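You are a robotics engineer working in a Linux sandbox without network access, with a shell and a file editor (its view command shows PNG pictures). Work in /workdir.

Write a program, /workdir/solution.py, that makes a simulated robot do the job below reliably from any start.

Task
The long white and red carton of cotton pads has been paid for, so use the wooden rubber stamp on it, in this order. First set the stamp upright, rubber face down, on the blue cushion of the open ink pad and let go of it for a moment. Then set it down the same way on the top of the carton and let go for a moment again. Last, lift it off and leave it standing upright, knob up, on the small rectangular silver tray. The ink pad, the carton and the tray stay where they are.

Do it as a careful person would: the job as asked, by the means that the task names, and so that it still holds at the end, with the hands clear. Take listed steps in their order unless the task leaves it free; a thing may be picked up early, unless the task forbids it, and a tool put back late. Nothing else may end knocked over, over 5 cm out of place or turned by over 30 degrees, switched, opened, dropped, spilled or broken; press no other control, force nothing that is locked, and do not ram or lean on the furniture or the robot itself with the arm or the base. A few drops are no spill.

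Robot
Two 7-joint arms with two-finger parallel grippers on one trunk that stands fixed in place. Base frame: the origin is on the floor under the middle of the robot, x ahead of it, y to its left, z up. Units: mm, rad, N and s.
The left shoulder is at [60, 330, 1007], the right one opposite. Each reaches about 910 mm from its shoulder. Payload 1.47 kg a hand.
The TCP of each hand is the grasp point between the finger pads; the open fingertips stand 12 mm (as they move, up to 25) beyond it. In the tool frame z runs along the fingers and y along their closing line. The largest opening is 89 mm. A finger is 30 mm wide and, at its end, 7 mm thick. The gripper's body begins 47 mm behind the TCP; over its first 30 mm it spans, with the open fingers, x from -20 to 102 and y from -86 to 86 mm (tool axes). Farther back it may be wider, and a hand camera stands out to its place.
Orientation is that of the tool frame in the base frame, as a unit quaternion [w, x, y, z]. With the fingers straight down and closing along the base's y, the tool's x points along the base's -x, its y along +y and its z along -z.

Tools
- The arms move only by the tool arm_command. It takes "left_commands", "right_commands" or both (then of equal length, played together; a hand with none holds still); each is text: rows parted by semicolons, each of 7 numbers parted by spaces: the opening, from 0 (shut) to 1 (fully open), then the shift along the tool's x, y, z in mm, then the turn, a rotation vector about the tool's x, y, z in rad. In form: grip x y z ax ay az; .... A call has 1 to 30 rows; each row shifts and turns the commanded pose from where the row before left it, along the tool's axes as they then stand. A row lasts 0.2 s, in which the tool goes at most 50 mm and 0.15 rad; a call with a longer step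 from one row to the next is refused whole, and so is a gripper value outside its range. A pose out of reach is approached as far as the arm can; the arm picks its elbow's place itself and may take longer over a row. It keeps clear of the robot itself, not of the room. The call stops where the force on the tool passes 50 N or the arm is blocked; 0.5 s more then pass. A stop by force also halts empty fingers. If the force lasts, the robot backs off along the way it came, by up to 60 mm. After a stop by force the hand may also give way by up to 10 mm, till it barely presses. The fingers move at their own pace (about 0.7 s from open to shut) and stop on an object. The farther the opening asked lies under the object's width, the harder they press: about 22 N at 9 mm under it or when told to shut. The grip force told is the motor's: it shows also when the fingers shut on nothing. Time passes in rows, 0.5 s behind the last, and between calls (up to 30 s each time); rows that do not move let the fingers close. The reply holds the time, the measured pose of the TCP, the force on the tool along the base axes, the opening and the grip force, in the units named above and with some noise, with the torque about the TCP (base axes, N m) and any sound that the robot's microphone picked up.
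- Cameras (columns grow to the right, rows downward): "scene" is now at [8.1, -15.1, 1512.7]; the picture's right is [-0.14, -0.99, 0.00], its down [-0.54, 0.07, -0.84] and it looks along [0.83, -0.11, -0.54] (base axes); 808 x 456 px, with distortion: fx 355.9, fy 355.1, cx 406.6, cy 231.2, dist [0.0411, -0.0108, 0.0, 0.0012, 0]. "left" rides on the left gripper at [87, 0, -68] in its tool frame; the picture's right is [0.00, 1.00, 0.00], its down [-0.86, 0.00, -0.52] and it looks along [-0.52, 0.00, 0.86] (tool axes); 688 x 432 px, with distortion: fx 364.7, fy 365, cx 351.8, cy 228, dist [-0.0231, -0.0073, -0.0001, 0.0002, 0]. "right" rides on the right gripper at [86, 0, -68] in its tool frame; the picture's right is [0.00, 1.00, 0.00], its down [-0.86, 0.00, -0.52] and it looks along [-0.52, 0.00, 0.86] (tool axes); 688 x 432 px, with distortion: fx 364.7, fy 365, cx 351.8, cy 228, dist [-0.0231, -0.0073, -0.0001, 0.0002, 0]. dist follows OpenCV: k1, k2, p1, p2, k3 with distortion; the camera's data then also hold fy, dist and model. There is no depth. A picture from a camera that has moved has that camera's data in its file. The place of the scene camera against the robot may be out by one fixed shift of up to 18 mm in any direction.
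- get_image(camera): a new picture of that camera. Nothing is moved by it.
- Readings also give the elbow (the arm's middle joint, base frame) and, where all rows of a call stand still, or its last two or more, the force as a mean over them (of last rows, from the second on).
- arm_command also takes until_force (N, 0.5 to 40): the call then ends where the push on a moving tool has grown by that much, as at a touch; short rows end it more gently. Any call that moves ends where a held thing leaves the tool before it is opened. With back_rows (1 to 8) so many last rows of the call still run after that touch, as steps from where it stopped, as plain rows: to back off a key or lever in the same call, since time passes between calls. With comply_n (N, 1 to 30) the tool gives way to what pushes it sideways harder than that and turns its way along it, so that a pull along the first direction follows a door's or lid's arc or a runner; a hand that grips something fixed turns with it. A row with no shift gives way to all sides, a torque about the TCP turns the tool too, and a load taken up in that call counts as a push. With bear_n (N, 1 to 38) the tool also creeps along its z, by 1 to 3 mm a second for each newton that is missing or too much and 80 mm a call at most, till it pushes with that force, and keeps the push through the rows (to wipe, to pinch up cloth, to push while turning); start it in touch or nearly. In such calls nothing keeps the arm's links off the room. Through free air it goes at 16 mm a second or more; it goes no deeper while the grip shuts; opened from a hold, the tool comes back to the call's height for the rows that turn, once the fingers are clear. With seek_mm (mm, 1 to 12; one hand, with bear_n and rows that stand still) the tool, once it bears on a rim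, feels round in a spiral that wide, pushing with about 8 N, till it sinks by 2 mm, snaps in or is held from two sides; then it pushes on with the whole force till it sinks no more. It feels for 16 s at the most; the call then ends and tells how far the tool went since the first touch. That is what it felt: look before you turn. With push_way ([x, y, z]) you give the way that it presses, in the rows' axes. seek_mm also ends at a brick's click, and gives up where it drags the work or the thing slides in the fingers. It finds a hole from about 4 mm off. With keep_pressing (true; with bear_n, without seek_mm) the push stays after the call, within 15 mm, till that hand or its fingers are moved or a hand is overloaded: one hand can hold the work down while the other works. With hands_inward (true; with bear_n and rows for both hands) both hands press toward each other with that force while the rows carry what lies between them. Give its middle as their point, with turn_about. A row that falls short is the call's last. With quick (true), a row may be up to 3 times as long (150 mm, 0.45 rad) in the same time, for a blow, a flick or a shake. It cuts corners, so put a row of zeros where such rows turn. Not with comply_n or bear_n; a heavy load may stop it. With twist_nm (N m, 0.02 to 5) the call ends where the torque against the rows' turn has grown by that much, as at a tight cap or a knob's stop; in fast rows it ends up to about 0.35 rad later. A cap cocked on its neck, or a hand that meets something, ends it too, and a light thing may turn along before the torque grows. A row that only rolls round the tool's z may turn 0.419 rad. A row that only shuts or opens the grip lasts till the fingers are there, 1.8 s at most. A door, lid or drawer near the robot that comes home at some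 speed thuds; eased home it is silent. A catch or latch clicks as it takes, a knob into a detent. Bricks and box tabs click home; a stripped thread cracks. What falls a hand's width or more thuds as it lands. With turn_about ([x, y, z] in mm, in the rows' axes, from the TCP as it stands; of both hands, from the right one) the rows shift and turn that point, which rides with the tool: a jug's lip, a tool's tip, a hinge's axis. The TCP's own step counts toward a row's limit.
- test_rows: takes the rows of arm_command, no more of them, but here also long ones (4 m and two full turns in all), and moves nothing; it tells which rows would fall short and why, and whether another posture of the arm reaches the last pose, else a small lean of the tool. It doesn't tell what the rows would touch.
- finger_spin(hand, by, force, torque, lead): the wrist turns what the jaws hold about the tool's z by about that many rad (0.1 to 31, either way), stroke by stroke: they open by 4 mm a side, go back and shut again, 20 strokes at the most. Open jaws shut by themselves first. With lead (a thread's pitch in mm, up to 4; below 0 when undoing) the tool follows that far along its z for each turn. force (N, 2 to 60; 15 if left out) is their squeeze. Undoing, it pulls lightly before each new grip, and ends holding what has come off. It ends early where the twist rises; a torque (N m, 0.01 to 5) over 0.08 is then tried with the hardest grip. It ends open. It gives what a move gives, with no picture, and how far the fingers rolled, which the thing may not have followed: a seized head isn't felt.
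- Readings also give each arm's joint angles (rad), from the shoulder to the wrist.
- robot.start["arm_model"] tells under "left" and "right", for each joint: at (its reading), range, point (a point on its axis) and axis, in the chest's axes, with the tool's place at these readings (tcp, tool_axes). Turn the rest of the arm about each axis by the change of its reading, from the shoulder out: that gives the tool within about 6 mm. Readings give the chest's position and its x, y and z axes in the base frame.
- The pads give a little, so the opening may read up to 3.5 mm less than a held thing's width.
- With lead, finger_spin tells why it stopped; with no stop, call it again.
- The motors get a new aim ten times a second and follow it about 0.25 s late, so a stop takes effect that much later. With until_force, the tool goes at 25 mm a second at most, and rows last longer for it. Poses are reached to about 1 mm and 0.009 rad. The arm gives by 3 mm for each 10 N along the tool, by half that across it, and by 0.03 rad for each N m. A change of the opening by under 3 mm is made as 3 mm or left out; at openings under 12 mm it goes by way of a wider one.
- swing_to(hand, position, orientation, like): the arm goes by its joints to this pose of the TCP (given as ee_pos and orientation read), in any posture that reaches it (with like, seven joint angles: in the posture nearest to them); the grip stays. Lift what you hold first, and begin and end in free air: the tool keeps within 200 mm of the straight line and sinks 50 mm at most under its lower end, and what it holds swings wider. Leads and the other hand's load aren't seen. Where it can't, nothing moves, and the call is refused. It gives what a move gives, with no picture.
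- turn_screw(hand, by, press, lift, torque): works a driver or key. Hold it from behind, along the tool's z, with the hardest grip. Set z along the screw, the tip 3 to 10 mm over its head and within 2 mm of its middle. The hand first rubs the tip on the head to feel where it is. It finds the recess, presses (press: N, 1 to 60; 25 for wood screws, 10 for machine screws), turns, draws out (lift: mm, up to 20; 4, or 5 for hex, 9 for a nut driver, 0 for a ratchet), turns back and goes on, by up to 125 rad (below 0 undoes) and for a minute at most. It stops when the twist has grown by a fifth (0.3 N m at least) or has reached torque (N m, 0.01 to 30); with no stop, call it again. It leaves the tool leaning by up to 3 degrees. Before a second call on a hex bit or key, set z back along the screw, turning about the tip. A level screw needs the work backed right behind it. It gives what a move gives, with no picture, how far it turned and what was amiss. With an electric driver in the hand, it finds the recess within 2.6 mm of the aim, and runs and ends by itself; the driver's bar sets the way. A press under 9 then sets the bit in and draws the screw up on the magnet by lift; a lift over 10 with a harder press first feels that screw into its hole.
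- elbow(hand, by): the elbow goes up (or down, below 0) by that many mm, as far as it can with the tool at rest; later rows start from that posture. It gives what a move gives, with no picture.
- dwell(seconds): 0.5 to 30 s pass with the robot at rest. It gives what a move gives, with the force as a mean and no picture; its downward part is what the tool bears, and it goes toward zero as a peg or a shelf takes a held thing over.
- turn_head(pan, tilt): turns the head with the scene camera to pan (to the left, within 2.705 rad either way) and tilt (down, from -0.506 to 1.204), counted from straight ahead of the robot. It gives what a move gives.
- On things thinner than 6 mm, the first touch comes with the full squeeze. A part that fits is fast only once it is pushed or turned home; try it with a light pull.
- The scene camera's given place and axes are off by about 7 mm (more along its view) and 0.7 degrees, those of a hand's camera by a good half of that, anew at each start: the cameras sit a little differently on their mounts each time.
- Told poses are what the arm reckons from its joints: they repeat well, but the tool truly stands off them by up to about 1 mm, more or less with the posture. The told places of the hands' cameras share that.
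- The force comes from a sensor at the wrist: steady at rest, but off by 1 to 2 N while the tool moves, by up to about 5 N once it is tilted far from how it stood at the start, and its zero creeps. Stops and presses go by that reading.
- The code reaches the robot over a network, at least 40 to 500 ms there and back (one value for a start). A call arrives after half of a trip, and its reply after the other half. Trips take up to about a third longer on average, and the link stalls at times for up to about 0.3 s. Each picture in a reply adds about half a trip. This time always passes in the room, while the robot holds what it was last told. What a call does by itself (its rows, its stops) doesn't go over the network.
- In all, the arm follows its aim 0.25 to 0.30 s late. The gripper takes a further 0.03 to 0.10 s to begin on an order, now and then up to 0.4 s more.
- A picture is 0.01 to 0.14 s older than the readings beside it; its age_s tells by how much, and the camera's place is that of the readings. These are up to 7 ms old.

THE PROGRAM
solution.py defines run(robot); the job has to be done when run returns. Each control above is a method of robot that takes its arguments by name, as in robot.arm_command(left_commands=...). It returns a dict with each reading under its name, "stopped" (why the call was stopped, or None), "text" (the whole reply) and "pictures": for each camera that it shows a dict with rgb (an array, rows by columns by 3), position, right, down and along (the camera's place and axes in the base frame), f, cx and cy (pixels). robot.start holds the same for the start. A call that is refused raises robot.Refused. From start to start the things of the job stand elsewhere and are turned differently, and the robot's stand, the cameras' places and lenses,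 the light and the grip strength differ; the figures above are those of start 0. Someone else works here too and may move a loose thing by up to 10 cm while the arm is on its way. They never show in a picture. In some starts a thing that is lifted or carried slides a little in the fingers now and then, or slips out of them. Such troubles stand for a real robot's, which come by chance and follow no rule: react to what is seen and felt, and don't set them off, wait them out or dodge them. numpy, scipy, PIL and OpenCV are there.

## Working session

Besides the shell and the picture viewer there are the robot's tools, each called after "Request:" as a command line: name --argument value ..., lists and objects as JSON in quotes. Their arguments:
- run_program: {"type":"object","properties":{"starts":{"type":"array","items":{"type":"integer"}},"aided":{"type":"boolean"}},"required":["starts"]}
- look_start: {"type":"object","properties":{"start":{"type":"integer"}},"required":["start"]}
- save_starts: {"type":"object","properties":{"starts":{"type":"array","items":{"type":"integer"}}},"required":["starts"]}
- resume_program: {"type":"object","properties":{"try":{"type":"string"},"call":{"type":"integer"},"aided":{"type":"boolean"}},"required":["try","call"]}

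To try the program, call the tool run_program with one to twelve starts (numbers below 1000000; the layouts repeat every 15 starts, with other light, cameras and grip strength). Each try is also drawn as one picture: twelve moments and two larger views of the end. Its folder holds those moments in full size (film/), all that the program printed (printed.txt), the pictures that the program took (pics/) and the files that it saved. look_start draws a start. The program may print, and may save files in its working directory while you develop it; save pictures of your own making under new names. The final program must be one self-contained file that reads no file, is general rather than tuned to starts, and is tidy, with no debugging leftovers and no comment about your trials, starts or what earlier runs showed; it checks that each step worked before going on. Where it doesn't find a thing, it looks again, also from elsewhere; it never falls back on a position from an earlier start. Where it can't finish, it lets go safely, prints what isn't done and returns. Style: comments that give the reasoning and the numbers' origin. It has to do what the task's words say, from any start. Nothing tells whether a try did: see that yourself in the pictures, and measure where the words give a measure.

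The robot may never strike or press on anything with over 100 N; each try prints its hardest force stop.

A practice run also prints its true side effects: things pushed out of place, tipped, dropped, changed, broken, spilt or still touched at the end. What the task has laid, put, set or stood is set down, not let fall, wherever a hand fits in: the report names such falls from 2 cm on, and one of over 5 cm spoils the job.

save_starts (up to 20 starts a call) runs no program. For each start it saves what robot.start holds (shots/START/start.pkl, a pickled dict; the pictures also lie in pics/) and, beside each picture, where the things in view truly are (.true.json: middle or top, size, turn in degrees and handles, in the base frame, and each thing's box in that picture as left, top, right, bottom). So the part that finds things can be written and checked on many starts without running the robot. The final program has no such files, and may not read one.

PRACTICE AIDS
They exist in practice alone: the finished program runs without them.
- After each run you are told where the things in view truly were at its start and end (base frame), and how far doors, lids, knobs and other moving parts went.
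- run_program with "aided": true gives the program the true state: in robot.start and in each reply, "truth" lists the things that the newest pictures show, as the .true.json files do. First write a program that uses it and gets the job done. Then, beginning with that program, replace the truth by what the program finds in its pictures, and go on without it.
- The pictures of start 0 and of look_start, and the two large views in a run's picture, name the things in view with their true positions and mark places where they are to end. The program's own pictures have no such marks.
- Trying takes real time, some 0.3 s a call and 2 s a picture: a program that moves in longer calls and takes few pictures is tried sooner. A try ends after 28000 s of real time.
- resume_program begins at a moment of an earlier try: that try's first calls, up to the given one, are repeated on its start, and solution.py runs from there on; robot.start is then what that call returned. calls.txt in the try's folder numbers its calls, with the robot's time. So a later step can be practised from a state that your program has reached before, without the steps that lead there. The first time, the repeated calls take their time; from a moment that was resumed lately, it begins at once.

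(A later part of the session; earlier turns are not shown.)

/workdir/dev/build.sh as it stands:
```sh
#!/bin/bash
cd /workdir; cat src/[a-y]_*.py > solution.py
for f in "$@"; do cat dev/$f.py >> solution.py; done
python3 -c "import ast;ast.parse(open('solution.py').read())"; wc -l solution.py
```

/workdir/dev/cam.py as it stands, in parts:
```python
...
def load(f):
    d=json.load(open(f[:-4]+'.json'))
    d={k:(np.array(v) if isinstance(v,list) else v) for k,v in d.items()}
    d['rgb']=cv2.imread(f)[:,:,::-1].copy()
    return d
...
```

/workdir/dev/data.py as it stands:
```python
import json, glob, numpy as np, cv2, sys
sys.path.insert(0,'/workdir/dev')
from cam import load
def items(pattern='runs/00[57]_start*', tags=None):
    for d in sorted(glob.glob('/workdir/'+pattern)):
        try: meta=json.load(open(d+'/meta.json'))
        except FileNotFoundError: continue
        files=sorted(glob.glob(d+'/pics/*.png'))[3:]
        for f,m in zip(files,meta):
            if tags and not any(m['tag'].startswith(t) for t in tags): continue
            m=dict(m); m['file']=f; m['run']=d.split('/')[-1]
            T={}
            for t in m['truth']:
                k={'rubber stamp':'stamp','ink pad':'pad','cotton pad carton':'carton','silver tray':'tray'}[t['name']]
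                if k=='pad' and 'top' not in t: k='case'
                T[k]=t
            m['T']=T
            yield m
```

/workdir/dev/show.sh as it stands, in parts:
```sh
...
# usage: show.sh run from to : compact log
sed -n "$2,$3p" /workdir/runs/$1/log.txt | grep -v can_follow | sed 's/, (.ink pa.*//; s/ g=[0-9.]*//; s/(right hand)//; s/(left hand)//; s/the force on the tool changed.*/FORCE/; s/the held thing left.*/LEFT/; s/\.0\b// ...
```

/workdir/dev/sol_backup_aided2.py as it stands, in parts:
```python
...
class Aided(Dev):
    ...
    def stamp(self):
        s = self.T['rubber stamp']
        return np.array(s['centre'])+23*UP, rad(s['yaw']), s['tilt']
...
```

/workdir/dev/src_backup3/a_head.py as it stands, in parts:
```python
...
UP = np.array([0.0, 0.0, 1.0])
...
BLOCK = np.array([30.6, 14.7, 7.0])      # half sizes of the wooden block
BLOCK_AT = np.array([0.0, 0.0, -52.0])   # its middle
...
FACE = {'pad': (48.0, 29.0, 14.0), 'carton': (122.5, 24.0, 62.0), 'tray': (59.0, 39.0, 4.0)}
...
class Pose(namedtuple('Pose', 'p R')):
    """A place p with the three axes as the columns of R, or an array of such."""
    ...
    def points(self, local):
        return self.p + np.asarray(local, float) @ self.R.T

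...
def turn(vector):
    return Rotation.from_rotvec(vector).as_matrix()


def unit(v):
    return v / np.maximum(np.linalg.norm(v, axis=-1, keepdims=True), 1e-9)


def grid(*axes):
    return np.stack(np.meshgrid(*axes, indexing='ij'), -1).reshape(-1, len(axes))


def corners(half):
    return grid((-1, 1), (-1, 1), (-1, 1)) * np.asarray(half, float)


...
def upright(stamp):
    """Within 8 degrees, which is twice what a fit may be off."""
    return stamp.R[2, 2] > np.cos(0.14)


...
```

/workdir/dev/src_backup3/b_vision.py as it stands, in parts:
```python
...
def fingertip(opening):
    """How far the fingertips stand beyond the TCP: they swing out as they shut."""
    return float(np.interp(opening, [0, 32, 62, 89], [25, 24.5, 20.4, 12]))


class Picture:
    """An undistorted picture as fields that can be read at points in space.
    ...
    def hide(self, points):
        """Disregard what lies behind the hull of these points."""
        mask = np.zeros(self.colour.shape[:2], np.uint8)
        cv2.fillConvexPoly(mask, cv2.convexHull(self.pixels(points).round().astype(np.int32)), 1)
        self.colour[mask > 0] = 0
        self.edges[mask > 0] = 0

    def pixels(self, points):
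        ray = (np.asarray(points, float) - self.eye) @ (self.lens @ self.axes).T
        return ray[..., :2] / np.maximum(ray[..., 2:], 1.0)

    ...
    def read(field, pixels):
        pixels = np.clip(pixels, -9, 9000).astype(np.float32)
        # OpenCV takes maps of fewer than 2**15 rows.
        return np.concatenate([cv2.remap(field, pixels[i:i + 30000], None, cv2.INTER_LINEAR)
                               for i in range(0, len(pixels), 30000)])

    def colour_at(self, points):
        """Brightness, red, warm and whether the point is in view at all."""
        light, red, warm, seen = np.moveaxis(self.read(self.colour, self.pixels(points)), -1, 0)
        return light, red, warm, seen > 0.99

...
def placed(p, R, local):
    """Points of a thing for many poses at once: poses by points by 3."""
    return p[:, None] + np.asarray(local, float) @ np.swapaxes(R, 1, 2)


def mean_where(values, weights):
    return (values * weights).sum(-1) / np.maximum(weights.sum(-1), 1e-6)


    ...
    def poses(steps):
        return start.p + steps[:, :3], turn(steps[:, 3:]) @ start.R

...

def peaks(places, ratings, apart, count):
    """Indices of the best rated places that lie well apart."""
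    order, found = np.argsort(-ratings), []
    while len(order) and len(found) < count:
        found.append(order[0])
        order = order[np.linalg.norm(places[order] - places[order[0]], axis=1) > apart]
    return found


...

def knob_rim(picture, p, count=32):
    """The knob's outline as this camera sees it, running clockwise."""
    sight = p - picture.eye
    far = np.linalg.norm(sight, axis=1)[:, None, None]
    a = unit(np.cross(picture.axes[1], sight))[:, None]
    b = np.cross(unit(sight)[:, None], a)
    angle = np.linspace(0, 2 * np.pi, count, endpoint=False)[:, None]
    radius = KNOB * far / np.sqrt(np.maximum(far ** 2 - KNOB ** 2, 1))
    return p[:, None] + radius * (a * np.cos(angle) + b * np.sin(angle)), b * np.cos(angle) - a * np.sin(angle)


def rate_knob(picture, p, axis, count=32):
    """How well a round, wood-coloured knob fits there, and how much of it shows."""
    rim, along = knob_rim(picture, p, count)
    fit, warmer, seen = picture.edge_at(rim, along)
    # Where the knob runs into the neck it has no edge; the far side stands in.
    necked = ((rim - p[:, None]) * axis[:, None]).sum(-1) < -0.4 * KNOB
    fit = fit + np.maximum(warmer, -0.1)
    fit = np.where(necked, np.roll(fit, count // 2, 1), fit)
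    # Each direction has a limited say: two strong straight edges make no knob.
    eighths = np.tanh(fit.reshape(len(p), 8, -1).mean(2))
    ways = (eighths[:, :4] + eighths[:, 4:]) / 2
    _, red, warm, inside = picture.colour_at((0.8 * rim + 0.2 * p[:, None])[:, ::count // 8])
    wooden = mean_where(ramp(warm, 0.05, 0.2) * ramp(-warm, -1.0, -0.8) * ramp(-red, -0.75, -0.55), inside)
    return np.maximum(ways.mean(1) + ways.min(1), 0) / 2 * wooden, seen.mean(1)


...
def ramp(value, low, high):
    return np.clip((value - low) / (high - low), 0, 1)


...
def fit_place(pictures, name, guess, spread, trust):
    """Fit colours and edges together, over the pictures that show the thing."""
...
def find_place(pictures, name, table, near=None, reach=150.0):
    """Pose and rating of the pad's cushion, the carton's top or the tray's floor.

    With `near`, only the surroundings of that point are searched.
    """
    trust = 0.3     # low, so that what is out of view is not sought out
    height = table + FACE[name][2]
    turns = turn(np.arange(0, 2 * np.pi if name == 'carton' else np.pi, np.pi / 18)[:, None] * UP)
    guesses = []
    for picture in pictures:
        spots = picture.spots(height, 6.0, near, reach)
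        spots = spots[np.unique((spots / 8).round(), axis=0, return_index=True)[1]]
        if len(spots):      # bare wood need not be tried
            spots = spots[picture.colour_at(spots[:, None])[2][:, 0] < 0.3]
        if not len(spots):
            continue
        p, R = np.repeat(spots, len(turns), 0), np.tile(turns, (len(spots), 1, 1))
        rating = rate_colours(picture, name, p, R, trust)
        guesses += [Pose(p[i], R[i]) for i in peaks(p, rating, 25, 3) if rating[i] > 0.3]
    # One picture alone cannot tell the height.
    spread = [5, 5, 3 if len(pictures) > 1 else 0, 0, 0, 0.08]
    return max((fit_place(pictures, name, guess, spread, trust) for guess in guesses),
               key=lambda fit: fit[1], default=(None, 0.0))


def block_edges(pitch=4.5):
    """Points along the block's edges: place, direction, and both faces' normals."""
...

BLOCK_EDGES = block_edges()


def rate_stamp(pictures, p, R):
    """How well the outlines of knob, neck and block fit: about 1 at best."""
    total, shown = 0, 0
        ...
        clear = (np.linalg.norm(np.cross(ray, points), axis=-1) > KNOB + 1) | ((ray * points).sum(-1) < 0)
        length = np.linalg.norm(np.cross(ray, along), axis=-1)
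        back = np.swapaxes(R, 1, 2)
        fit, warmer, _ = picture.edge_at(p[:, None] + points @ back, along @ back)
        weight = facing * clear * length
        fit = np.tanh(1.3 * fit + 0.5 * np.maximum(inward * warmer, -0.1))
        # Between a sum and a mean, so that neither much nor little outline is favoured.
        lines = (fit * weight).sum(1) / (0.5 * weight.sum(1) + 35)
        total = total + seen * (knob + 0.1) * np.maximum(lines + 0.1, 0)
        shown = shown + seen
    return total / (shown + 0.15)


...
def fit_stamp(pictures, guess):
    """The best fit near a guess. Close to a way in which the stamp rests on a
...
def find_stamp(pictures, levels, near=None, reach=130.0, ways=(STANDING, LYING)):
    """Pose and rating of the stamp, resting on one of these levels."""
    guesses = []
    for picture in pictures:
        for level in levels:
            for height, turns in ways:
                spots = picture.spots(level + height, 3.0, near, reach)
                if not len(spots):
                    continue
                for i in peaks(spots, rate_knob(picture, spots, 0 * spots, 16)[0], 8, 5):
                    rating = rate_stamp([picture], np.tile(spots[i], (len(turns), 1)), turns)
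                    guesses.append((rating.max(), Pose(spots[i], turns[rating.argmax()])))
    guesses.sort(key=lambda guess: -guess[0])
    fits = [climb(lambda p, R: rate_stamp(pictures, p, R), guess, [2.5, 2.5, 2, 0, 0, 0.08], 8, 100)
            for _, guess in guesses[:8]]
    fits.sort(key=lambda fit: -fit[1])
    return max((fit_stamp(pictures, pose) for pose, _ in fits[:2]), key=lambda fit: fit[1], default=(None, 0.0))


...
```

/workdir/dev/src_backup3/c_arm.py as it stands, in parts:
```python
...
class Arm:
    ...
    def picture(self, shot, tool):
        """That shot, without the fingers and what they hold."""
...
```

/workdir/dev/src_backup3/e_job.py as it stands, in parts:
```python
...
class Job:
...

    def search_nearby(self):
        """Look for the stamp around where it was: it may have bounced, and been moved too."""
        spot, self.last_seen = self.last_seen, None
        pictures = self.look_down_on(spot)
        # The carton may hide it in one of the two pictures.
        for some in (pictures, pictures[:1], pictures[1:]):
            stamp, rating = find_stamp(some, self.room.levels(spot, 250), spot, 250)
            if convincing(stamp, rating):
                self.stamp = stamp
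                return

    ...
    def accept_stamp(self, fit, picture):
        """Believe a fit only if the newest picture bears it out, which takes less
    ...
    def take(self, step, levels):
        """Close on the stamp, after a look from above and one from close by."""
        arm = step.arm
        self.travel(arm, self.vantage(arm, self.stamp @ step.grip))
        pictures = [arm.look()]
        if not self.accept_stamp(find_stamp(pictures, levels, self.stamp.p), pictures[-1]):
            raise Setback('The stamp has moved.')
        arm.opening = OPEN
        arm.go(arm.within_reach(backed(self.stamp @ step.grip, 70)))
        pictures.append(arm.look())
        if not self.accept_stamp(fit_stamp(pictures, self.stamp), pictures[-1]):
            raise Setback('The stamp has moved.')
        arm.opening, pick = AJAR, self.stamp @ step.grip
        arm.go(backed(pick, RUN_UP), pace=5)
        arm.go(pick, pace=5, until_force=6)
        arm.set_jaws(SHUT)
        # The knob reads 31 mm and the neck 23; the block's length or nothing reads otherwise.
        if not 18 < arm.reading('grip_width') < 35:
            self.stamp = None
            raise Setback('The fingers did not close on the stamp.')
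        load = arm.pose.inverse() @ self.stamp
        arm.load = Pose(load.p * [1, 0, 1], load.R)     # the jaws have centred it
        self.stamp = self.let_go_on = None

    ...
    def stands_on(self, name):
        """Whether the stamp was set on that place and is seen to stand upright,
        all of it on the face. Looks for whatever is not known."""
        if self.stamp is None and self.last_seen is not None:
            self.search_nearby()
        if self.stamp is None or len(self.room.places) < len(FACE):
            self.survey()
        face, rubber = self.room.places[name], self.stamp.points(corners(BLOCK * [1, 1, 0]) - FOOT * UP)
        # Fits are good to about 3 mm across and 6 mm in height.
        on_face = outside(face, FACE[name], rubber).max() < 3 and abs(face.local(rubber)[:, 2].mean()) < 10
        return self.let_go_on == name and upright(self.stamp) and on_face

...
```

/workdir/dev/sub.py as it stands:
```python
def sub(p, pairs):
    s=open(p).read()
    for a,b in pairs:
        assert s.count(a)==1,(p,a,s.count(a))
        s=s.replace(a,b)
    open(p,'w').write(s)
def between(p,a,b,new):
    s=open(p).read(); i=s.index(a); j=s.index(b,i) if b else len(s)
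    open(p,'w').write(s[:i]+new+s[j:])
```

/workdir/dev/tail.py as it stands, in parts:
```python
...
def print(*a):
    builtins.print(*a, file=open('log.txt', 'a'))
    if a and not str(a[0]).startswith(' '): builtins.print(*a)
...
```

View /tmp/m.png

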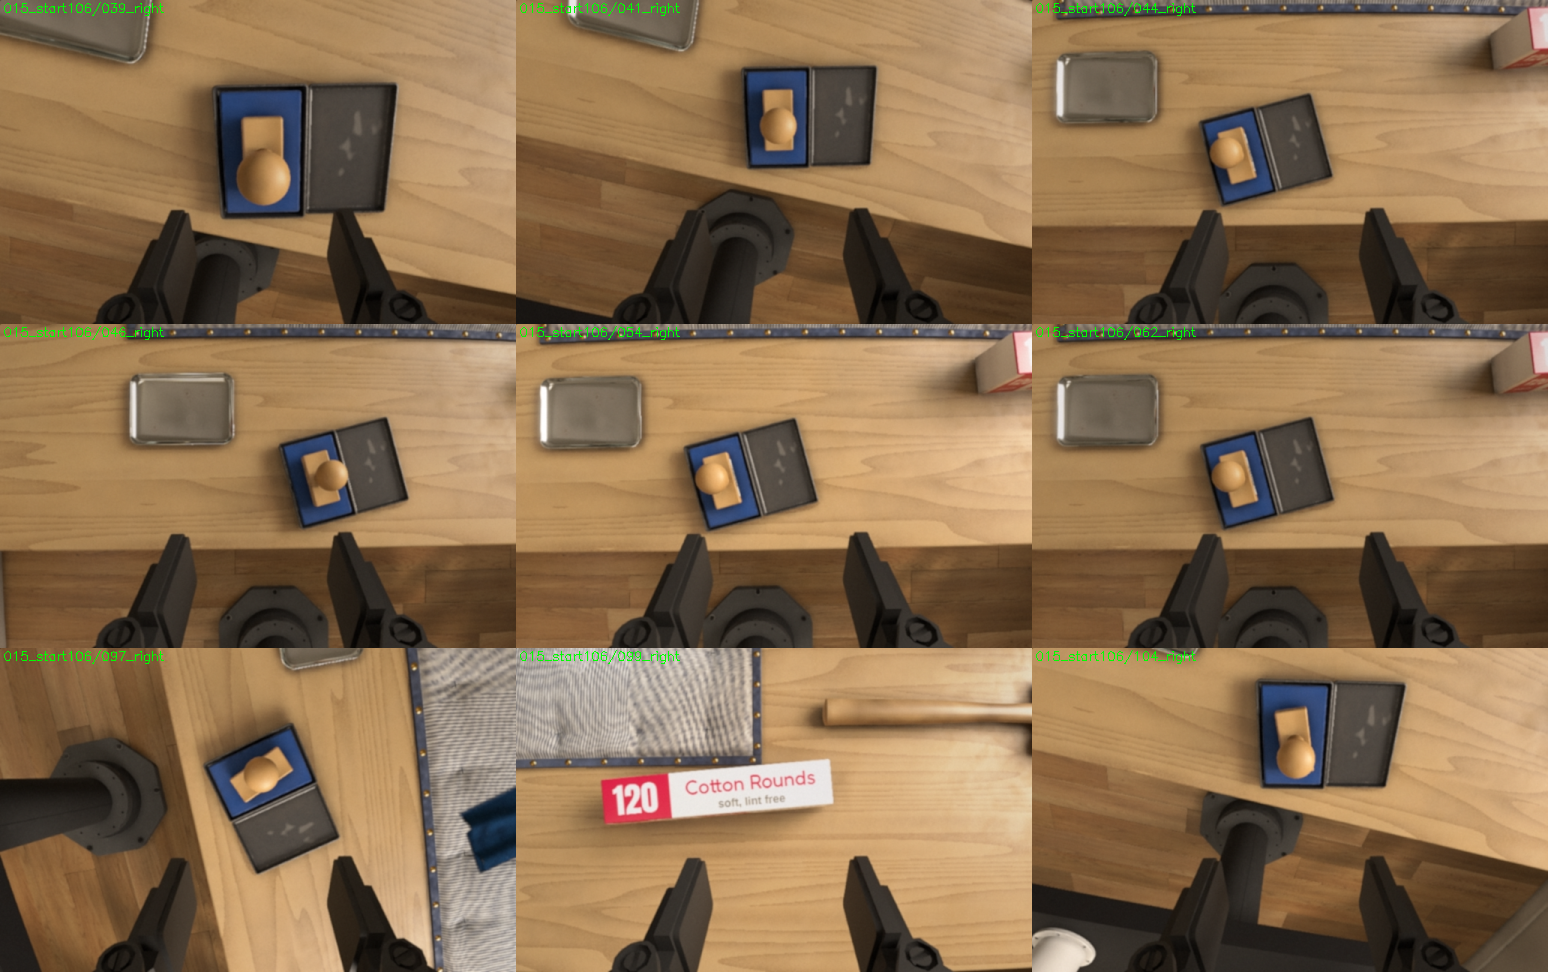

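```bash
cd /workdir; dev/build.sh tail
```

```text
1402 solution.py
```

Request:
run_program --starts '[106]' --aided true

```text
start 106: the program ran to its end; ended at 184 s after 82 calls; force stops 0; side effects: none; picture: runs/016_start106/film.png
truly, at the start (base frame, mm): rubber stamp middle [663.0, -254.0, 839.0], turned 21.0 degrees; ink pad top [628.0, -23.0, 814.0], turned -166.0 degrees; cotton pad carton middle [773.0, -473.0, 831.0], turned -85.0 degrees; silver tray top [719.0, 146.0, 804.0], turned -90.0 degrees; ink pad middle [637.0, -58.0, 808.0], turned -166.0 degrees
truly, at the end (base frame, mm): rubber stamp middle [718.0, 146.0, 843.0], turned -76.0 degrees; ink pad top [627.0, -23.0, 814.0], turned -165.0 degrees; cotton pad carton middle [773.0, -473.0, 831.0], turned -85.0 degrees; silver tray top [719.0, 146.0, 804.0], turned -90.0 degrees
truly, parts that move: spray bottle trigger turns from 0 (shut) to 20 (open) degrees: -0 at the start, -0 to -0 on the way, -0 at the end; coil winder crank turns from 0 (shut) to 360 (open) degrees: 0 at the start, 0 to 0 on the way, 0 at the end; copper wire reel turns from 0 (shut) to 360 (open) degrees: 0 at the start, 0 to 0 on the way, 0 at the end; punch case lid turns from 0 (shut) to 105 (open) degrees: -0 at the start, -0 to -0 on the way, -0 at the end
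The stamp stands on the ink pad.
The stamp has moved.
The stamp has moved.
The stamp stands on the carton.
The stamp stands on the tray.
```

```bash
cd /workdir; grep -v "arm_c\|swing\|dwell" runs/016_start106/log.txt | sed 's/, (.ink pa.*//; s/\.0\b//g; s/, /,/g' | cut -c1-170; cat dev/cam.py | head -40
```

```text
   pic 3 stands_on [('rubber',[663,-254,839],21,0)
   pic 4 stands_on [('rubber',[663,-254,839],21,0)
   pic 5 stands_on [('rubber',[663,-254,839],21,0)
   pic 6 stands_on [('rubber',[663,-254,839],21,0)
   pic 7 stands_on [('rubber',[663,-254,839],21,0)
   pic 8 stands_on [('rubber',[663,-254,839],21,0)
     mount_shift [-0.7,1.1,-3] 0.3s
     mount_shift [2.6,1.2,-5.5] 0.2s
     table_height 806.0569364256428 1.7s
     find_place ('pad',6,([629,-21.8,820.9],'yaw',14.5,'lean',0),1.02) 3.2s
     find_place ('carton',6,([775.4,-468.6,861.8],'yaw',-85,'lean',0),1.06) 2.4s
     find_place ('tray',6,([719.6,146.4,813.7],'yaw',90,'lean',0),0.92) 2.9s
     find_stamp (6,([662.4,-250.4,865.5],'yaw',21.8,'lean',0),0.43) 4.4s
     table_front (541.9958935244323,np.float64(805.4940187059677)) 0.0s
  TAKE right cost 0.6 tilt 15/15 roll 12/-16 goal ([629,-21.8,881.5],'yaw',14.5,'lean',0)
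   pic 9 take [('rubber',[663,-254,839],21,0)
     find_stamp (1,([662.7,-252.2,861.2],'yaw',21.1,'lean',0),0.38) 1.0s
     accept ([662.7,-252.2,861.2],'yaw',21.1,'lean',0) 0.38 0.38
   pic 10 take [('rubber',[663,-254,839],21,0)
     accept ([663.1,-252.6,863.1],'yaw',21.3,'lean',0) 0.36 0.3
     can_follow 9 True
   pic 11 deliver [('rubber',[628,-23,892],14,1)
     refit pad True 0.97 [-0.1,-0.1,0] [628.9,-21.9,819.5]
   pic 12 look_back [('rubber',[629,-22,853],14,0)
   pic 13 look_back [('rubber',[629,-22,853],14,0)
     refit pad True 0.9 [-0.2,0.8,0] [628.6,-21.1,819.5]
     find_stamp (2,([629.6,-20.2,875.8],'yaw',13.8,'lean',0),0.42) 1.7s
The stamp stands on the ink pad.
  TAKE right cost 1.6 tilt 22/22 roll 41/-18 goal ([775.4,-468.6,929.5],'yaw',-85,'lean',0)
   pic 14 take [('rubber',[629,-22,853],14,0)
     find_stamp (1,([613.2,-23,850.5],'yaw',-70.3,'lean',92.8),0.48) 0.7s
     accept ([613.2,-23,850.5],'yaw',-70.3,'lean',92.8) 0.48 0.48
The stamp has moved.
   pic 15 look_down_on [('rubber',[629,-22,853],14,0)
   pic 16 look_down_on [('rubber',[629,-22,853],14,0)
     refit carton True 1.09 [-2.3,-2,0] [773.1,-470.7,867.5]
  TAKE right cost 8.8 tilt 34/59 roll 169/40 goal ([773.1,-470.7,929.5],'yaw',95.3,'lean',0)
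   pic 17 take [('rubber',[629,-22,853],14,0)
     find_stamp (1,([630.8,-23.6,876.1],'yaw',12.6,'lean',0),0.6) 0.7s
     accept ([630.8,-23.6,876.1],'yaw',12.6,'lean',0) 0.6 0.6
The stamp has moved.
  TAKE right cost 2.2 tilt 22/22 roll 32/-26 goal ([773.1,-470.7,929.5],'yaw',-84.7,'lean',0)
   pic 18 take [('rubber',[629,-22,853],14,0)
     find_stamp (1,([628.1,-20.8,874.3],'yaw',14.2,'lean',0),0.43) 0.7s
     accept ([628.1,-20.8,874.3],'yaw',14.2,'lean',0) 0.43 0.43
   pic 19 take [('rubber',[629,-22,853],14,0)
     accept ([628.7,-21.4,876],'yaw',13.4,'lean',0) 0.5 0.53
     can_follow 23 True
   pic 20 deliver [('rubber',[772,-471,942],-84,0)
     refit carton True 0.89 [0.9,-0.1,0] [774,-470.8,867.5]
   pic 21 look_back [('rubber',[774,-471,901],-84,0)
   pic 22 look_back [('rubber',[774,-471,901],-84,0)
     refit carton True 1 [0.8,-0.7,0] [774.8,-471.5,867.5]
     find_stamp (2,([775.1,-469.8,923.9],'yaw',96.8,'lean',0),0.48) 1.6s
The stamp stands on the carton.
  TAKE right cost 2.1 tilt 45/45 roll 31/-8 goal ([719.6,146.4,871.5],'yaw',104.3,'lean',0)
   pic 23 take [('rubber',[774,-471,901],-84,0)
     find_stamp (1,([774.9,-469.5,921],'yaw',97.4,'lean',0),0.44) 0.7s
     accept ([774.9,-469.5,921],'yaw',97.4,'lean',0) 0.44 0.44
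   pic 24 take [('rubber',[774,-471,901],-84,0)
     accept ([774.2,-470.7,925],'yaw',97.1,'lean',0) 0.48 0.47
     can_follow 22 True
   pic 25 deliver [('rubber',[721,145,884],-77,0)
     refit tray True 0.91 [-1.3,-0.5,0] [718.3,145.9,809.5]
   pic 26 look_back [('rubber',[718,146,843],-76,0)
   pic 27 look_back [('rubber',[718,146,843],-76,0)
     refit tray True 0.73 [1.4,0.8,0] [719.8,146.7,809.5]
     find_stamp (2,([718.1,147.3,866.9],'yaw',104.9,'lean',0),0.53) 2.3s
The stamp stands on the tray.
import json, numpy as np, cv2
def load(f):
    d=json.load(open(f[:-4]+'.json'))
    d={k:(np.array(v) if isinstance(v,list) else v) for k,v in d.items()}
    d['rgb']=cv2.imread(f)[:,:,::-1].copy()
    return d
def project(d,P):
    P=np.asarray(P,float)-d['position']
    x,y,z=P@d['right'],P@d['down'],P@d['along']
    x=x/z;y=y/z;r2=x*x+y*y;k1,k2,p1,p2,k3=d['dist']
    s=1+r2*(k1+r2*(k2+r2*k3))
    return np.stack([d['cx']+d['f']*(x*s+2*p1*x*y+p2*(r2+2*x*x)), d['cy']+d['fy']*(y*s+p1*(r2+2*y*y)+2*p2*x*y)],-1)
```

```bash
cd /workdir; cat > dev/lib2.py <<'E'
import sys, json, glob, numpy as np, cv2
sys.path.insert(0,'/workdir/dev')
from cam import load
exec(''.join(open(f).read() for f in sorted(glob.glob('/workdir/src/[a-y]_*.py'))))
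CAM=np.array([[0,1,0],[-0.857,0,-0.515],[-0.515,0,0.857]])
def tool_of(d):
    A=np.array([d['right'],d['down'],d['along']])
    R=Rotation.from_matrix(A.T@CAM).as_matrix()
    return Pose(d['position']-R@np.array([86.5,0,-68]),R)
def pic(f,mount,width=62.5):
    d=load(f); T=tool_of(d); P=Picture(d,T.R@np.array(mount,float))
    half,tip=width/2,fingertip(width)+1
    finger=[(half-1.5,tip),(half+9,tip),(half-1.5,-25),(half+20,-25)]
    for side in (-1,1): P.hide(T.points([(x,side*y,z) for x in (-17,17) for y,z in finger]))
    P.rgb=cv2.undistort(d['rgb'],P.lens,np.array(d['dist'],float))
    return P
def sp(P): return None if P is None else (np.round(P.p,1).tolist(),'yaw',round(float(np.degrees(np.arctan2(P.R[1,0],P.R[0,0]))),1),'lean',round(float(np.degrees(np.arccos(np.clip(P.R[2,2],-1,1)))),1))
def crop(P,poses,half=70,k=4):
    c=P.pixels(poses[0].p).round().astype(int)
    im=cv2.resize(cv2.getRectSubPix(P.rgb[:,:,::-1].copy(),(2*half+1,2*half+1),tuple(map(float,c))),None,fx=k,fy=k,interpolation=cv2.INTER_CUBIC)
    for pose,col in zip(poses,[(0,255,0),(0,0,255),(255,0,255)]):
        pts=np.vstack([pose.points(BLOCK_EDGES[:,:3]),knob_rim(P,pose.p[None])[0][0]])
        for q in (P.pixels(pts)-c+half+.5)*k: cv2.circle(im,tuple(q.round().astype(int)),1,col,-1)
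    return im
E
cat > dev/t30.py <<'E'
exec(open('/workdir/dev/lib2.py').read())
m=[2.6,1.2,-5.5]; D='/workdir/runs/015_start106/pics/'
true=Pose(np.array([629,-22,876.]),turn(np.radians(14)*UP))
ims=[]
for names in (['039','041'],['044','046'],['054'],['097'],['104'],['106'],['113']):
    ps=[pic(D+n+'_right.png',m) for n in names]
    a=fit_stamp(ps,true); b=find_stamp(ps,[805.5,819.5],true.p)
    print(names,sp(a[0]),round(a[1],2),'|',sp(b[0]),round(b[1],2))
    ims.append(crop(ps[-1],[a[0],b[0]],50))
ims.append(0*ims[0])
cv2.imwrite('/tmp/m.png',np.vstack([np.hstack(ims[:4]),np.hstack(ims[4:8])]))
E
python3 dev/t30.py; grep -h table_front runs/0*/log.txt | sed 's/.*float64(//; s/)).*//' | awk '{printf "%.1f ", $1}'
```

```text
['039', '041'] ([629.0, -22.2, 878.1], 'yaw', 15.1, 'lean', 0.0) 0.42 | ([644.2, -17.0, 829.7], 'yaw', 103.9, 'lean', 90.0) 0.42
['044', '046'] ([628.8, -21.4, 878.8], 'yaw', 15.0, 'lean', 0.0) 0.57 | ([628.7, -21.3, 878.8], 'yaw', 15.1, 'lean', 0.0) 0.57
['054'] ([627.8, -21.4, 876.9], 'yaw', 14.8, 'lean', 0.0) 0.51 | ([627.8, -21.4, 876.7], 'yaw', 14.6, 'lean', 0.0) 0.51
['097'] ([628.7, -22.5, 874.5], 'yaw', 24.5, 'lean', 0.0) 0.44 | ([642.2, -15.3, 852.6], 'yaw', 106.1, 'lean', 90.0) 0.48
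['104'] ([627.1, -23.7, 869.2], 'yaw', 16.4, 'lean', 9.8) 0.53 | ([645.6, -14.4, 832.1], 'yaw', 177.0, 'lean', 107.8) 0.43
['106'] ([627.6, -23.4, 874.9], 'yaw', 17.6, 'lean', 0.0) 0.0 | None 0.0
800.2 799.1 801.1 798.4 799.7 797.1 801.2 799.5 800.3 799.9 796.3 801.7 800.0 803.9 801.4 798.9 798.8 800.7 802.2 799.1 799.7 800.5 799.4 799.6 800.0 799.6 799.5 801.8 803.4 800.3 799.6 805.5 Traceback (most recent call last):
  File "/workdir/dev/t30.py", line 9, in <module>
    ims.append(crop(ps[-1],[a[0],b[0]],50))
               ~~~~^^^^^^^^^^^^^^^^^^^^^^^
  File "<string>", line 22, in crop
AttributeError: 'NoneType' object has no attribute 'points'
```

View /tmp/m.png

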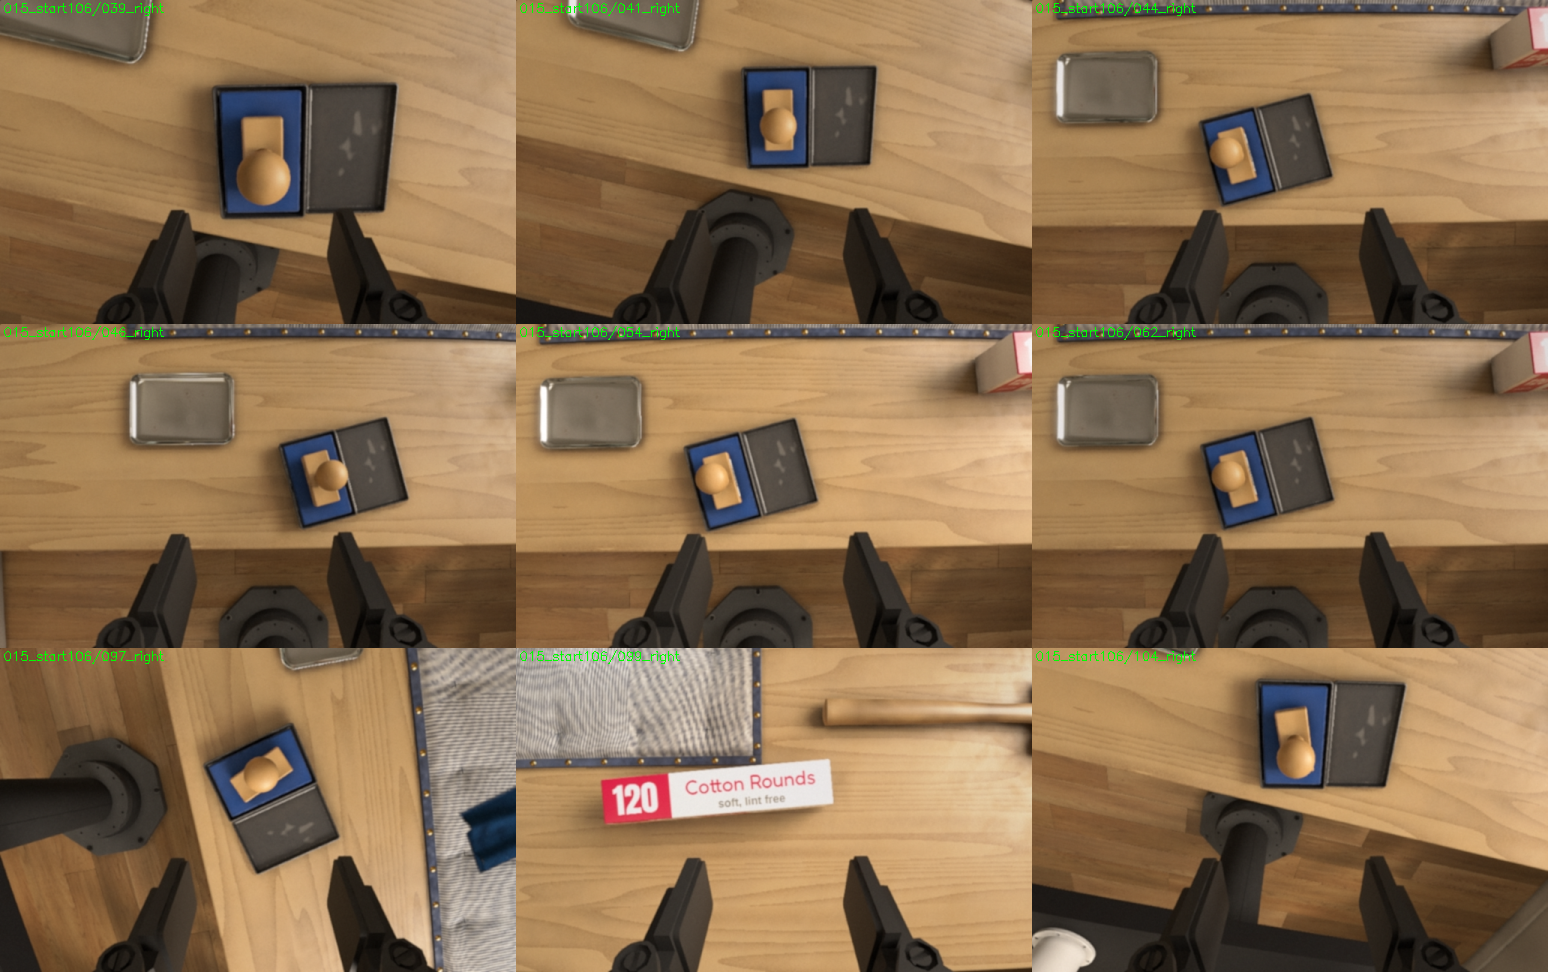

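```bash
cd /workdir; sed -i "s/,\['106'\],\['113'\]/,['111'],['118']/" dev/t30.py; python3 dev/t30.py
```

```text
['039', '041'] ([629.0, -22.2, 878.1], 'yaw', 15.1, 'lean', 0.0) 0.42 | ([644.2, -17.0, 829.7], 'yaw', 103.9, 'lean', 90.0) 0.42
['044', '046'] ([628.8, -21.4, 878.8], 'yaw', 15.0, 'lean', 0.0) 0.57 | ([628.7, -21.3, 878.8], 'yaw', 15.1, 'lean', 0.0) 0.57
['054'] ([627.8, -21.4, 876.9], 'yaw', 14.8, 'lean', 0.0) 0.51 | ([627.8, -21.4, 876.7], 'yaw', 14.6, 'lean', 0.0) 0.51
['097'] ([628.7, -22.5, 874.5], 'yaw', 24.5, 'lean', 0.0) 0.44 | ([642.2, -15.3, 852.6], 'yaw', 106.1, 'lean', 90.0) 0.48
['104'] ([627.1, -23.7, 869.2], 'yaw', 16.4, 'lean', 9.8) 0.53 | ([645.6, -14.4, 832.1], 'yaw', 177.0, 'lean', 107.8) 0.43
['111'] ([631.6, -22.7, 881.2], 'yaw', 25.5, 'lean', 0.0) 0.43 | ([631.7, -22.7, 881.7], 'yaw', 25.6, 'lean', 0.0) 0.43
['118'] ([632.2, -23.3, 878.8], 'yaw', 15.0, 'lean', 0.0) 0.0 | ([583.2, -109.6, 822.3], 'yaw', -76.7, 'lean', 107.8) 0.1
```

View /tmp/m.png

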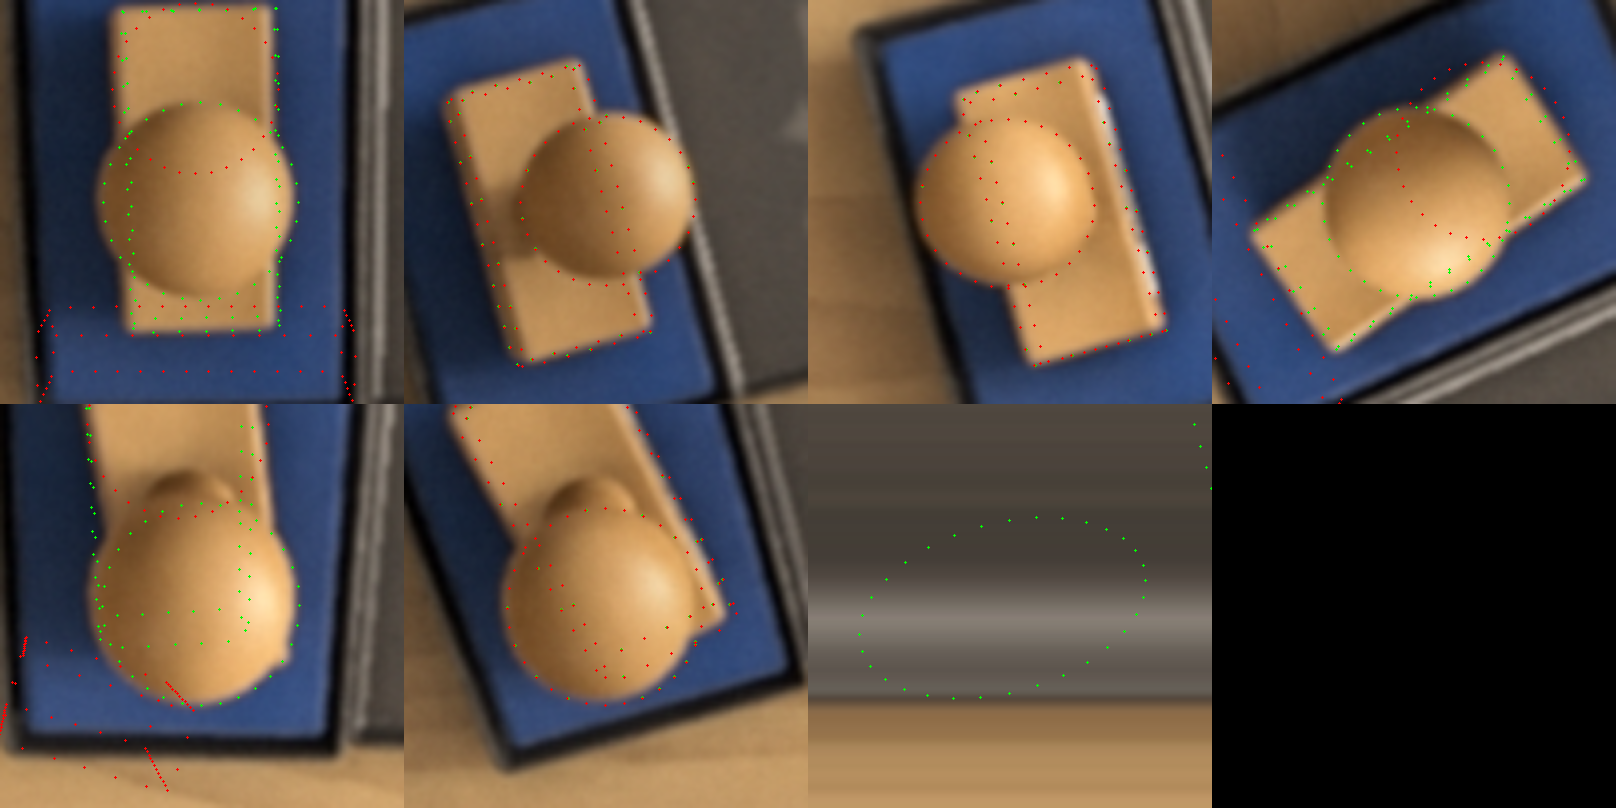

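```bash
cd /workdir; cat > /tmp/e3.py <<'E'
exec(open('dev/sub.py').read())
sub('src/b_vision.py', [
('''def knob_rim(picture, p, count=32):''',
'''def share_wooden(picture, points, weights=1.0):
    """How many of these points have the colour of wood, in light or in shade."""
    _, red, warm, seen = picture.colour_at(points)
    return mean_where(ramp(warm, 0.05, 0.2) * ramp(-warm, -1.0, -0.8) * ramp(-red, -0.75, -0.55), seen * weights)


def knob_rim(picture, p, count=32):'''),
('''    _, red, warm, inside = picture.colour_at((0.8 * rim + 0.2 * p[:, None])[:, ::count // 8])
    wooden = mean_where(ramp(warm, 0.05, 0.2) * ramp(-warm, -1.0, -0.8) * ramp(-red, -0.75, -0.55), inside)
''', '''    wooden = share_wooden(picture, (0.8 * rim + 0.2 * p[:, None])[:, ::count // 8])
'''),
('''BLOCK_EDGES = block_edges()
''', '''BLOCK_EDGES = block_edges()
# Points on the block's wooden faces (top, long sides, ends), in shares of its half sizes.
BLOCK_WOOD = np.vstack([grid((-0.7, 0.7), (-0.4, 0.4), (1,)), grid((-0.7, 0.7), (-1, 1), (0,)),
                        grid((-1, 1), (0,), (0,))])
'''),
('''        total = total + seen * (knob + 0.1) * np.maximum(lines + 0.1, 0)
''', '''        # Without a look at the block's colour, the rim of the pad would pass for one.
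        wood = BLOCK_AT + BLOCK_WOOD * BLOCK
        squareness = np.maximum((unit(eye - wood) * np.trunc(BLOCK_WOOD)).sum(-1), 0)
        wooden = 0.4 + 0.6 * ramp(share_wooden(picture, placed(p, R, wood), squareness), 0.1, 0.6)
        total = total + seen * (knob + 0.1) * np.maximum(lines + 0.1, 0) * wooden
'''),
])
E
python3 /tmp/e3.py; python3 dev/t30.py
cat > dev/t31.py <<'E'
import sys, pickle
exec(open('/workdir/dev/lib2.py').read().replace('/workdir/src/', sys.argv[1]))
cv2.setNumThreads(1)
from data import items
out=[]
for m in items('runs/01[0-36]_start*', ('take','look_back','look_down_on','search_nearby')):
    T=m['T']
    if m['load'] is not None or 'stamp' not in T: continue
    c=np.array(T['stamp']['centre']); tilt=T['stamp'].get('tilt') or 0
    if c[2]<780: continue
    P=pic(m['file'],m['mount'],m['width'])
    if not P.colour_at(c[None,None])[3][0,0]: continue
    levels=[800.]+[800+FACE[k][2] for k in ('pad','carton') if k in T and np.linalg.norm((np.array(T[k].get('top',T[k].get('centre')))-c)[:2])<200]
    if c[2]>905: levels=[c[2]-39]
    pose,r=find_stamp([P],levels,c)
    if pose is None: continue
    e=pose.points([0,0,-23])-c; lean=np.degrees(np.arccos(pose.R[2,2]))
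    ok=np.linalg.norm(e[:2])<10 and abs(e[2])<16 and abs(lean-tilt)<20
    P.hide(c+corners([42]*3))
    f,fr=find_stamp([P],levels,c)
    out.append(dict(file=m['file'],tag=m['tag'],ok=ok,r=r,lean=lean,tilt=tilt,e=e,fr=fr,fup=f is not None and upright(f),pose=tuple(pose),mount=m['mount']))
pickle.dump(out,open(sys.argv[2],'wb'))
E
(OMP_NUM_THREADS=1 python3 dev/t31.py /workdir/src/ /tmp/new.pkl > /tmp/new.log 2>&1 &) ; OMP_NUM_THREADS=1 timeout 1800 python3 dev/t31.py /workdir/dev/src_backup3/ /tmp/old.pkl; sleep 60; cat /tmp/new.log; ls -la /tmp/*.pkl
```

```text
['039', '041'] ([629.0, -22.2, 878.1], 'yaw', 15.1, 'lean', 0.0) 0.42 | ([629.0, -22.2, 878.2], 'yaw', 15.2, 'lean', 0.0) 0.42
['044', '046'] ([628.8, -21.4, 878.8], 'yaw', 15.0, 'lean', 0.0) 0.57 | ([628.7, -21.3, 878.8], 'yaw', 15.1, 'lean', 0.0) 0.57
['054'] ([627.8, -21.4, 876.9], 'yaw', 14.8, 'lean', 0.0) 0.51 | ([627.8, -21.4, 876.7], 'yaw', 14.6, 'lean', 0.0) 0.51
['097'] ([628.7, -22.5, 874.5], 'yaw', 24.5, 'lean', 0.0) 0.44 | ([628.7, -22.5, 874.3], 'yaw', 24.4, 'lean', 0.0) 0.44
['104'] ([627.1, -23.7, 869.2], 'yaw', 16.4, 'lean', 9.8) 0.53 | ([635.0, -19.2, 885.5], 'yaw', 25.2, 'lean', 0.0) 0.41
['111'] ([631.6, -22.7, 881.2], 'yaw', 25.5, 'lean', 0.0) 0.43 | ([631.7, -22.7, 881.7], 'yaw', 25.6, 'lean', 0.0) 0.43
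['118'] ([632.2, -23.3, 878.8], 'yaw', 15.0, 'lean', 0.0) 0.0 | ([583.2, -109.6, 822.3], 'yaw', -76.7, 'lean', 107.8) 0.1
Still running in the background as job /tmp/bash_jobs.1000/05596006b7a2 (pid 5504)./workdir/dev/t31.py:17: RuntimeWarning: invalid value encountered in arccos
  e=pose.points([0,0,-23])-c; lean=np.degrees(np.arccos(pose.R[2,2]))
```

```bash
cd /workdir; while pgrep -f t31.py >/dev/null; do sleep 5; done; cat > dev/t32.py <<'E'
import pickle,numpy as np,sys
for f in sys.argv[1:]:
    D=pickle.load(open(f,'rb')); print(f,len(D))
    for d in D:
        if np.isnan(d['lean']):
            d['lean']=0; d['ok']=np.linalg.norm(d['e'][:2])<10 and abs(d['e'][2])<16 and d['tilt']<20
    for name,sel in (('up',[d for d in D if d['tilt']<20]),('lie',[d for d in D if d['tilt']>=20])):
        ok=[d['r'] for d in sel if d['ok']]
        print(' ',name,len(sel),'wrong',len(sel)-len(ok),'pct',np.round(np.percentile(ok,[0,1,5,25,50]),2))
        for d in sel:
            if not d['ok']: print('     ',d['file'][14:],d['tag'],round(d['r'],2),round(d['lean']),d['tilt'],np.round(d['e']))
    for up in (True,False):
        v=np.sort([d['fr'] for d in D if d['fup']==up]); print('  false',up,len(v),np.round(v[-8:],2))
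E
python3 dev/t32.py /tmp/old.pkl /tmp/new.pkl
```

```text
/tmp/old.pkl 471
  up 259 wrong 2 pct [0.3  0.34 0.38 0.43 0.47]
      016_start106/pics/039_right.png look_back 0.39 90 0 [ -6.  -1. -22.]
      016_start106/pics/041_right.png look_back 0.46 88 0 [11.  2. -5.]
  lie 212 wrong 14 pct [0.38 0.38 0.48 0.6  0.66]
      010_start4/pics/055_right.png search_nearby 0.21 10 108 [ 11. -10.  34.]
      011_start13/pics/034_right.png search_nearby 0.2 0 89 [-4.  5. 94.]
      011_start14/pics/037_right.png take 0.22 90 100 [-30.  -4. -23.]
      011_start14/pics/044_right.png take 0.27 108 100 [-10. -25.  -7.]
      011_start14/pics/051_right.png take 0.23 108 100 [-12. -10.   7.]
      011_start14/pics/059_right.png take 0.29 98 100 [-10. -45. -33.]
      011_start14/pics/067_right.png take 0.24 108 100 [-10. -11.   8.]
      011_start14/pics/074_right.png take 0.21 108 100 [ -5. -15.   9.]
      011_start14/pics/081_right.png take 0.29 118 100 [-10. -22.   2.]
      011_start2/pics/102_left.png search_nearby 0.61 86 99 [  1.  -6. -29.]
      012_start25/pics/112_right.png search_nearby 0.49 94 108 [-15.  -4.  -1.]
      013_start25/pics/194_left.png look_down_on 0.41 108 109 [ -3. -21. -22.]
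      013_start33/pics/046_right.png look_down_on 0.37 90 89 [  9.  -7. -11.]
      013_start33/pics/099_right.png look_down_on 0.42 90 89 [ 5. 11. -8.]
  false True 54 [0.18 0.18 0.2  0.2  0.21 0.24 0.31 0.31]
  false False 417 [0.27 0.28 0.29 0.29 0.3  0.3  0.32 0.32]
/tmp/new.pkl 471
  up 259 wrong 0 pct [0.31 0.34 0.38 0.43 0.47]
  lie 212 wrong 13 pct [0.34 0.38 0.47 0.59 0.65]
      010_start4/pics/055_right.png search_nearby 0.17 16 108 [-1.  9. -9.]
      011_start13/pics/034_right.png search_nearby 0.2 0 89 [-4.  5. 94.]
      011_start14/pics/037_right.png take 0.22 90 100 [-30.  -4. -23.]
      011_start14/pics/044_right.png take 0.27 108 100 [-10. -25.  -7.]
      011_start14/pics/051_right.png take 0.3 113 100 [-10. -23.  -1.]
      011_start14/pics/059_right.png take 0.27 108 100 [-12. -11.   4.]
      011_start14/pics/067_right.png take 0.31 112 100 [-11. -25.  -5.]
      011_start14/pics/074_right.png take 0.21 108 100 [ -5. -13.  12.]
      011_start14/pics/081_right.png take 0.29 117 100 [-11. -23.   1.]
      011_start2/pics/102_left.png search_nearby 0.6 90 99 [  0.  -6. -25.]
      012_start24/pics/280_left.png take 0.52 108 108 [ -4.  -1. -17.]
      013_start33/pics/044_right.png look_down_on 0.37 90 89 [  8.  -0. -17.]
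      013_start33/pics/099_right.png look_down_on 0.42 90 89 [ 5. 12. -9.]
  false True 55 [0.18 0.18 0.18 0.2  0.2  0.22 0.31 0.31]
  false False 416 [0.26 0.27 0.27 0.28 0.28 0.29 0.29 0.3 ]
```

```bash
cd /workdir; python3 - <<'E'
import glob,re,numpy as np
for d in sorted(glob.glob('runs/01[0-6]*/log.txt')):
    L=open(d).read()
    a=re.findall(r"accept \(\[(.*?)\], 'yaw', \S+, 'lean', (\S+)\)",L)
    t=re.search(r"table_front \(.*float64\((.*?)\)",L); h=re.search(r"table_height (\S+)",L)
    if len(a)>1: print(d[5:16],round(float(h.group(1))-800,1),round(float(t.group(1))-800,1),[round(float(x[0].split(',')[2])-862,1) for x in a[:2]],a[1][1])
E
```

```text
010_start0/ 5.2 1.1 [-2.5, 1.2] 0.0
010_start1/ 8.3 -1.6 [-3.6, -1.4] 0.0
010_start10 -0.1 -0.3 [-4.4, 0.0] 0.0
010_start12 4.2 -2.9 [-3.1, -1.4] 0.0
010_start3/ 4.7 1.2 [-8.8, 1.5] 0.0
010_start4/ 5.9 -0.5 [-0.5, 0.9] 0.0
010_start5/ 4.0 0.3 [-1.9, 0.0] 0.0
010_start6/ 3.9 -0.1 [-2.2, 1.9] 0.0
011_start11 1.4 -3.7 [-7.9, -0.5] 0.0
011_start13 3.2 1.7 [-2.8, 0.1] 0.0
011_start14 6.7 -0.0 [-0.1, 0.4] 0.0
011_start2/ 9.4 3.9 [-2.5, -1.3] 0.0
011_start7/ 5.1 1.4 [-49.3, -34.0] 94.9
011_start8/ 4.4 -1.1 [-2.1, -1.7] 0.0
012_start14 4.3 -1.2 [0.2, 0.7] 0.0
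012_start19 3.2 0.7 [-1.3, 2.9] 0.0
012_start2/ 7.5 2.2 [1.5, 0.3] 0.0
012_start24 3.2 -0.9 [-5.4, -1.1] 0.0
012_start25 2.5 -0.3 [-3.6, -2.1] 0.0
012_start7/ 2.5 0.5 [-1.3, -1.6] 0.0
013_start24 4.8 -0.6 [-3.9, -1.0] 0.0
013_start25 2.5 -0.4 [-3.5, -1.6] 0.0
013_start26 1.0 -0.0 [-4.5, 0.0] 0.0
013_start27 4.1 -0.4 [-1.5, -1.7] 0.0
013_start28 2.7 -0.5 [-0.3, 0.1] 0.0
013_start30 3.9 1.8 [-4.9, 0.1] 0.0
013_start31 4.1 3.4 [-1.3, 2.9] 0.0
013_start33 7.1 0.3 [-0.9, 1.4] 0.0
016_start10 6.1 5.5 [-0.8, 1.1] 0.0
```

```bash
cd /workdir; cat > /tmp/e4.py <<'E'
exec(open('dev/sub.py').read())
sub('src/e_job.py', [
('''        if not self.accept_stamp(find_stamp(pictures, levels, self.stamp.p), pictures[-1]):
''', '''        fits = fit_stamp(pictures, self.stamp), find_stamp(pictures, levels, self.stamp.p)
        if not self.accept_stamp(best_fit(fits), pictures[-1]):
'''),
('''        # Fits are good to about 3 mm across and 6 mm in height.
''', '''        # Fits are good to about 3 mm across; in height, stamp and face may each be 6 mm off.
'''),
('[:, 2].mean()) < 10', '[:, 2].mean()) < 12'),
])
sub('src/b_vision.py', [
('''def peaks(places, ratings, apart, count):''',
'''def best_fit(fits):
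    """The best of these pairs of a pose and its rating; no pose if there are none."""
    return max(fits, key=lambda fit: fit[1], default=(None, 0.0))


def peaks(places, ratings, apart, count):'''),
('''    return max((fit_place(pictures, name, guess, spread, trust) for guess in guesses),
               key=lambda fit: fit[1], default=(None, 0.0))
''', '''    return best_fit(fit_place(pictures, name, guess, spread, trust) for guess in guesses)
'''),
('''    return max((fit_stamp(pictures, pose) for pose, _ in fits[:2]), key=lambda fit: fit[1], default=(None, 0.0))
''', '''    return best_fit(fit_stamp(pictures, pose) for pose, _ in fits[:2])
'''),
])
E
python3 /tmp/e4.py; dev/build.sh; awk 'length>120{print FILENAME": "FNR": "length}' solution.py
```

```text
1360 solution.py
```

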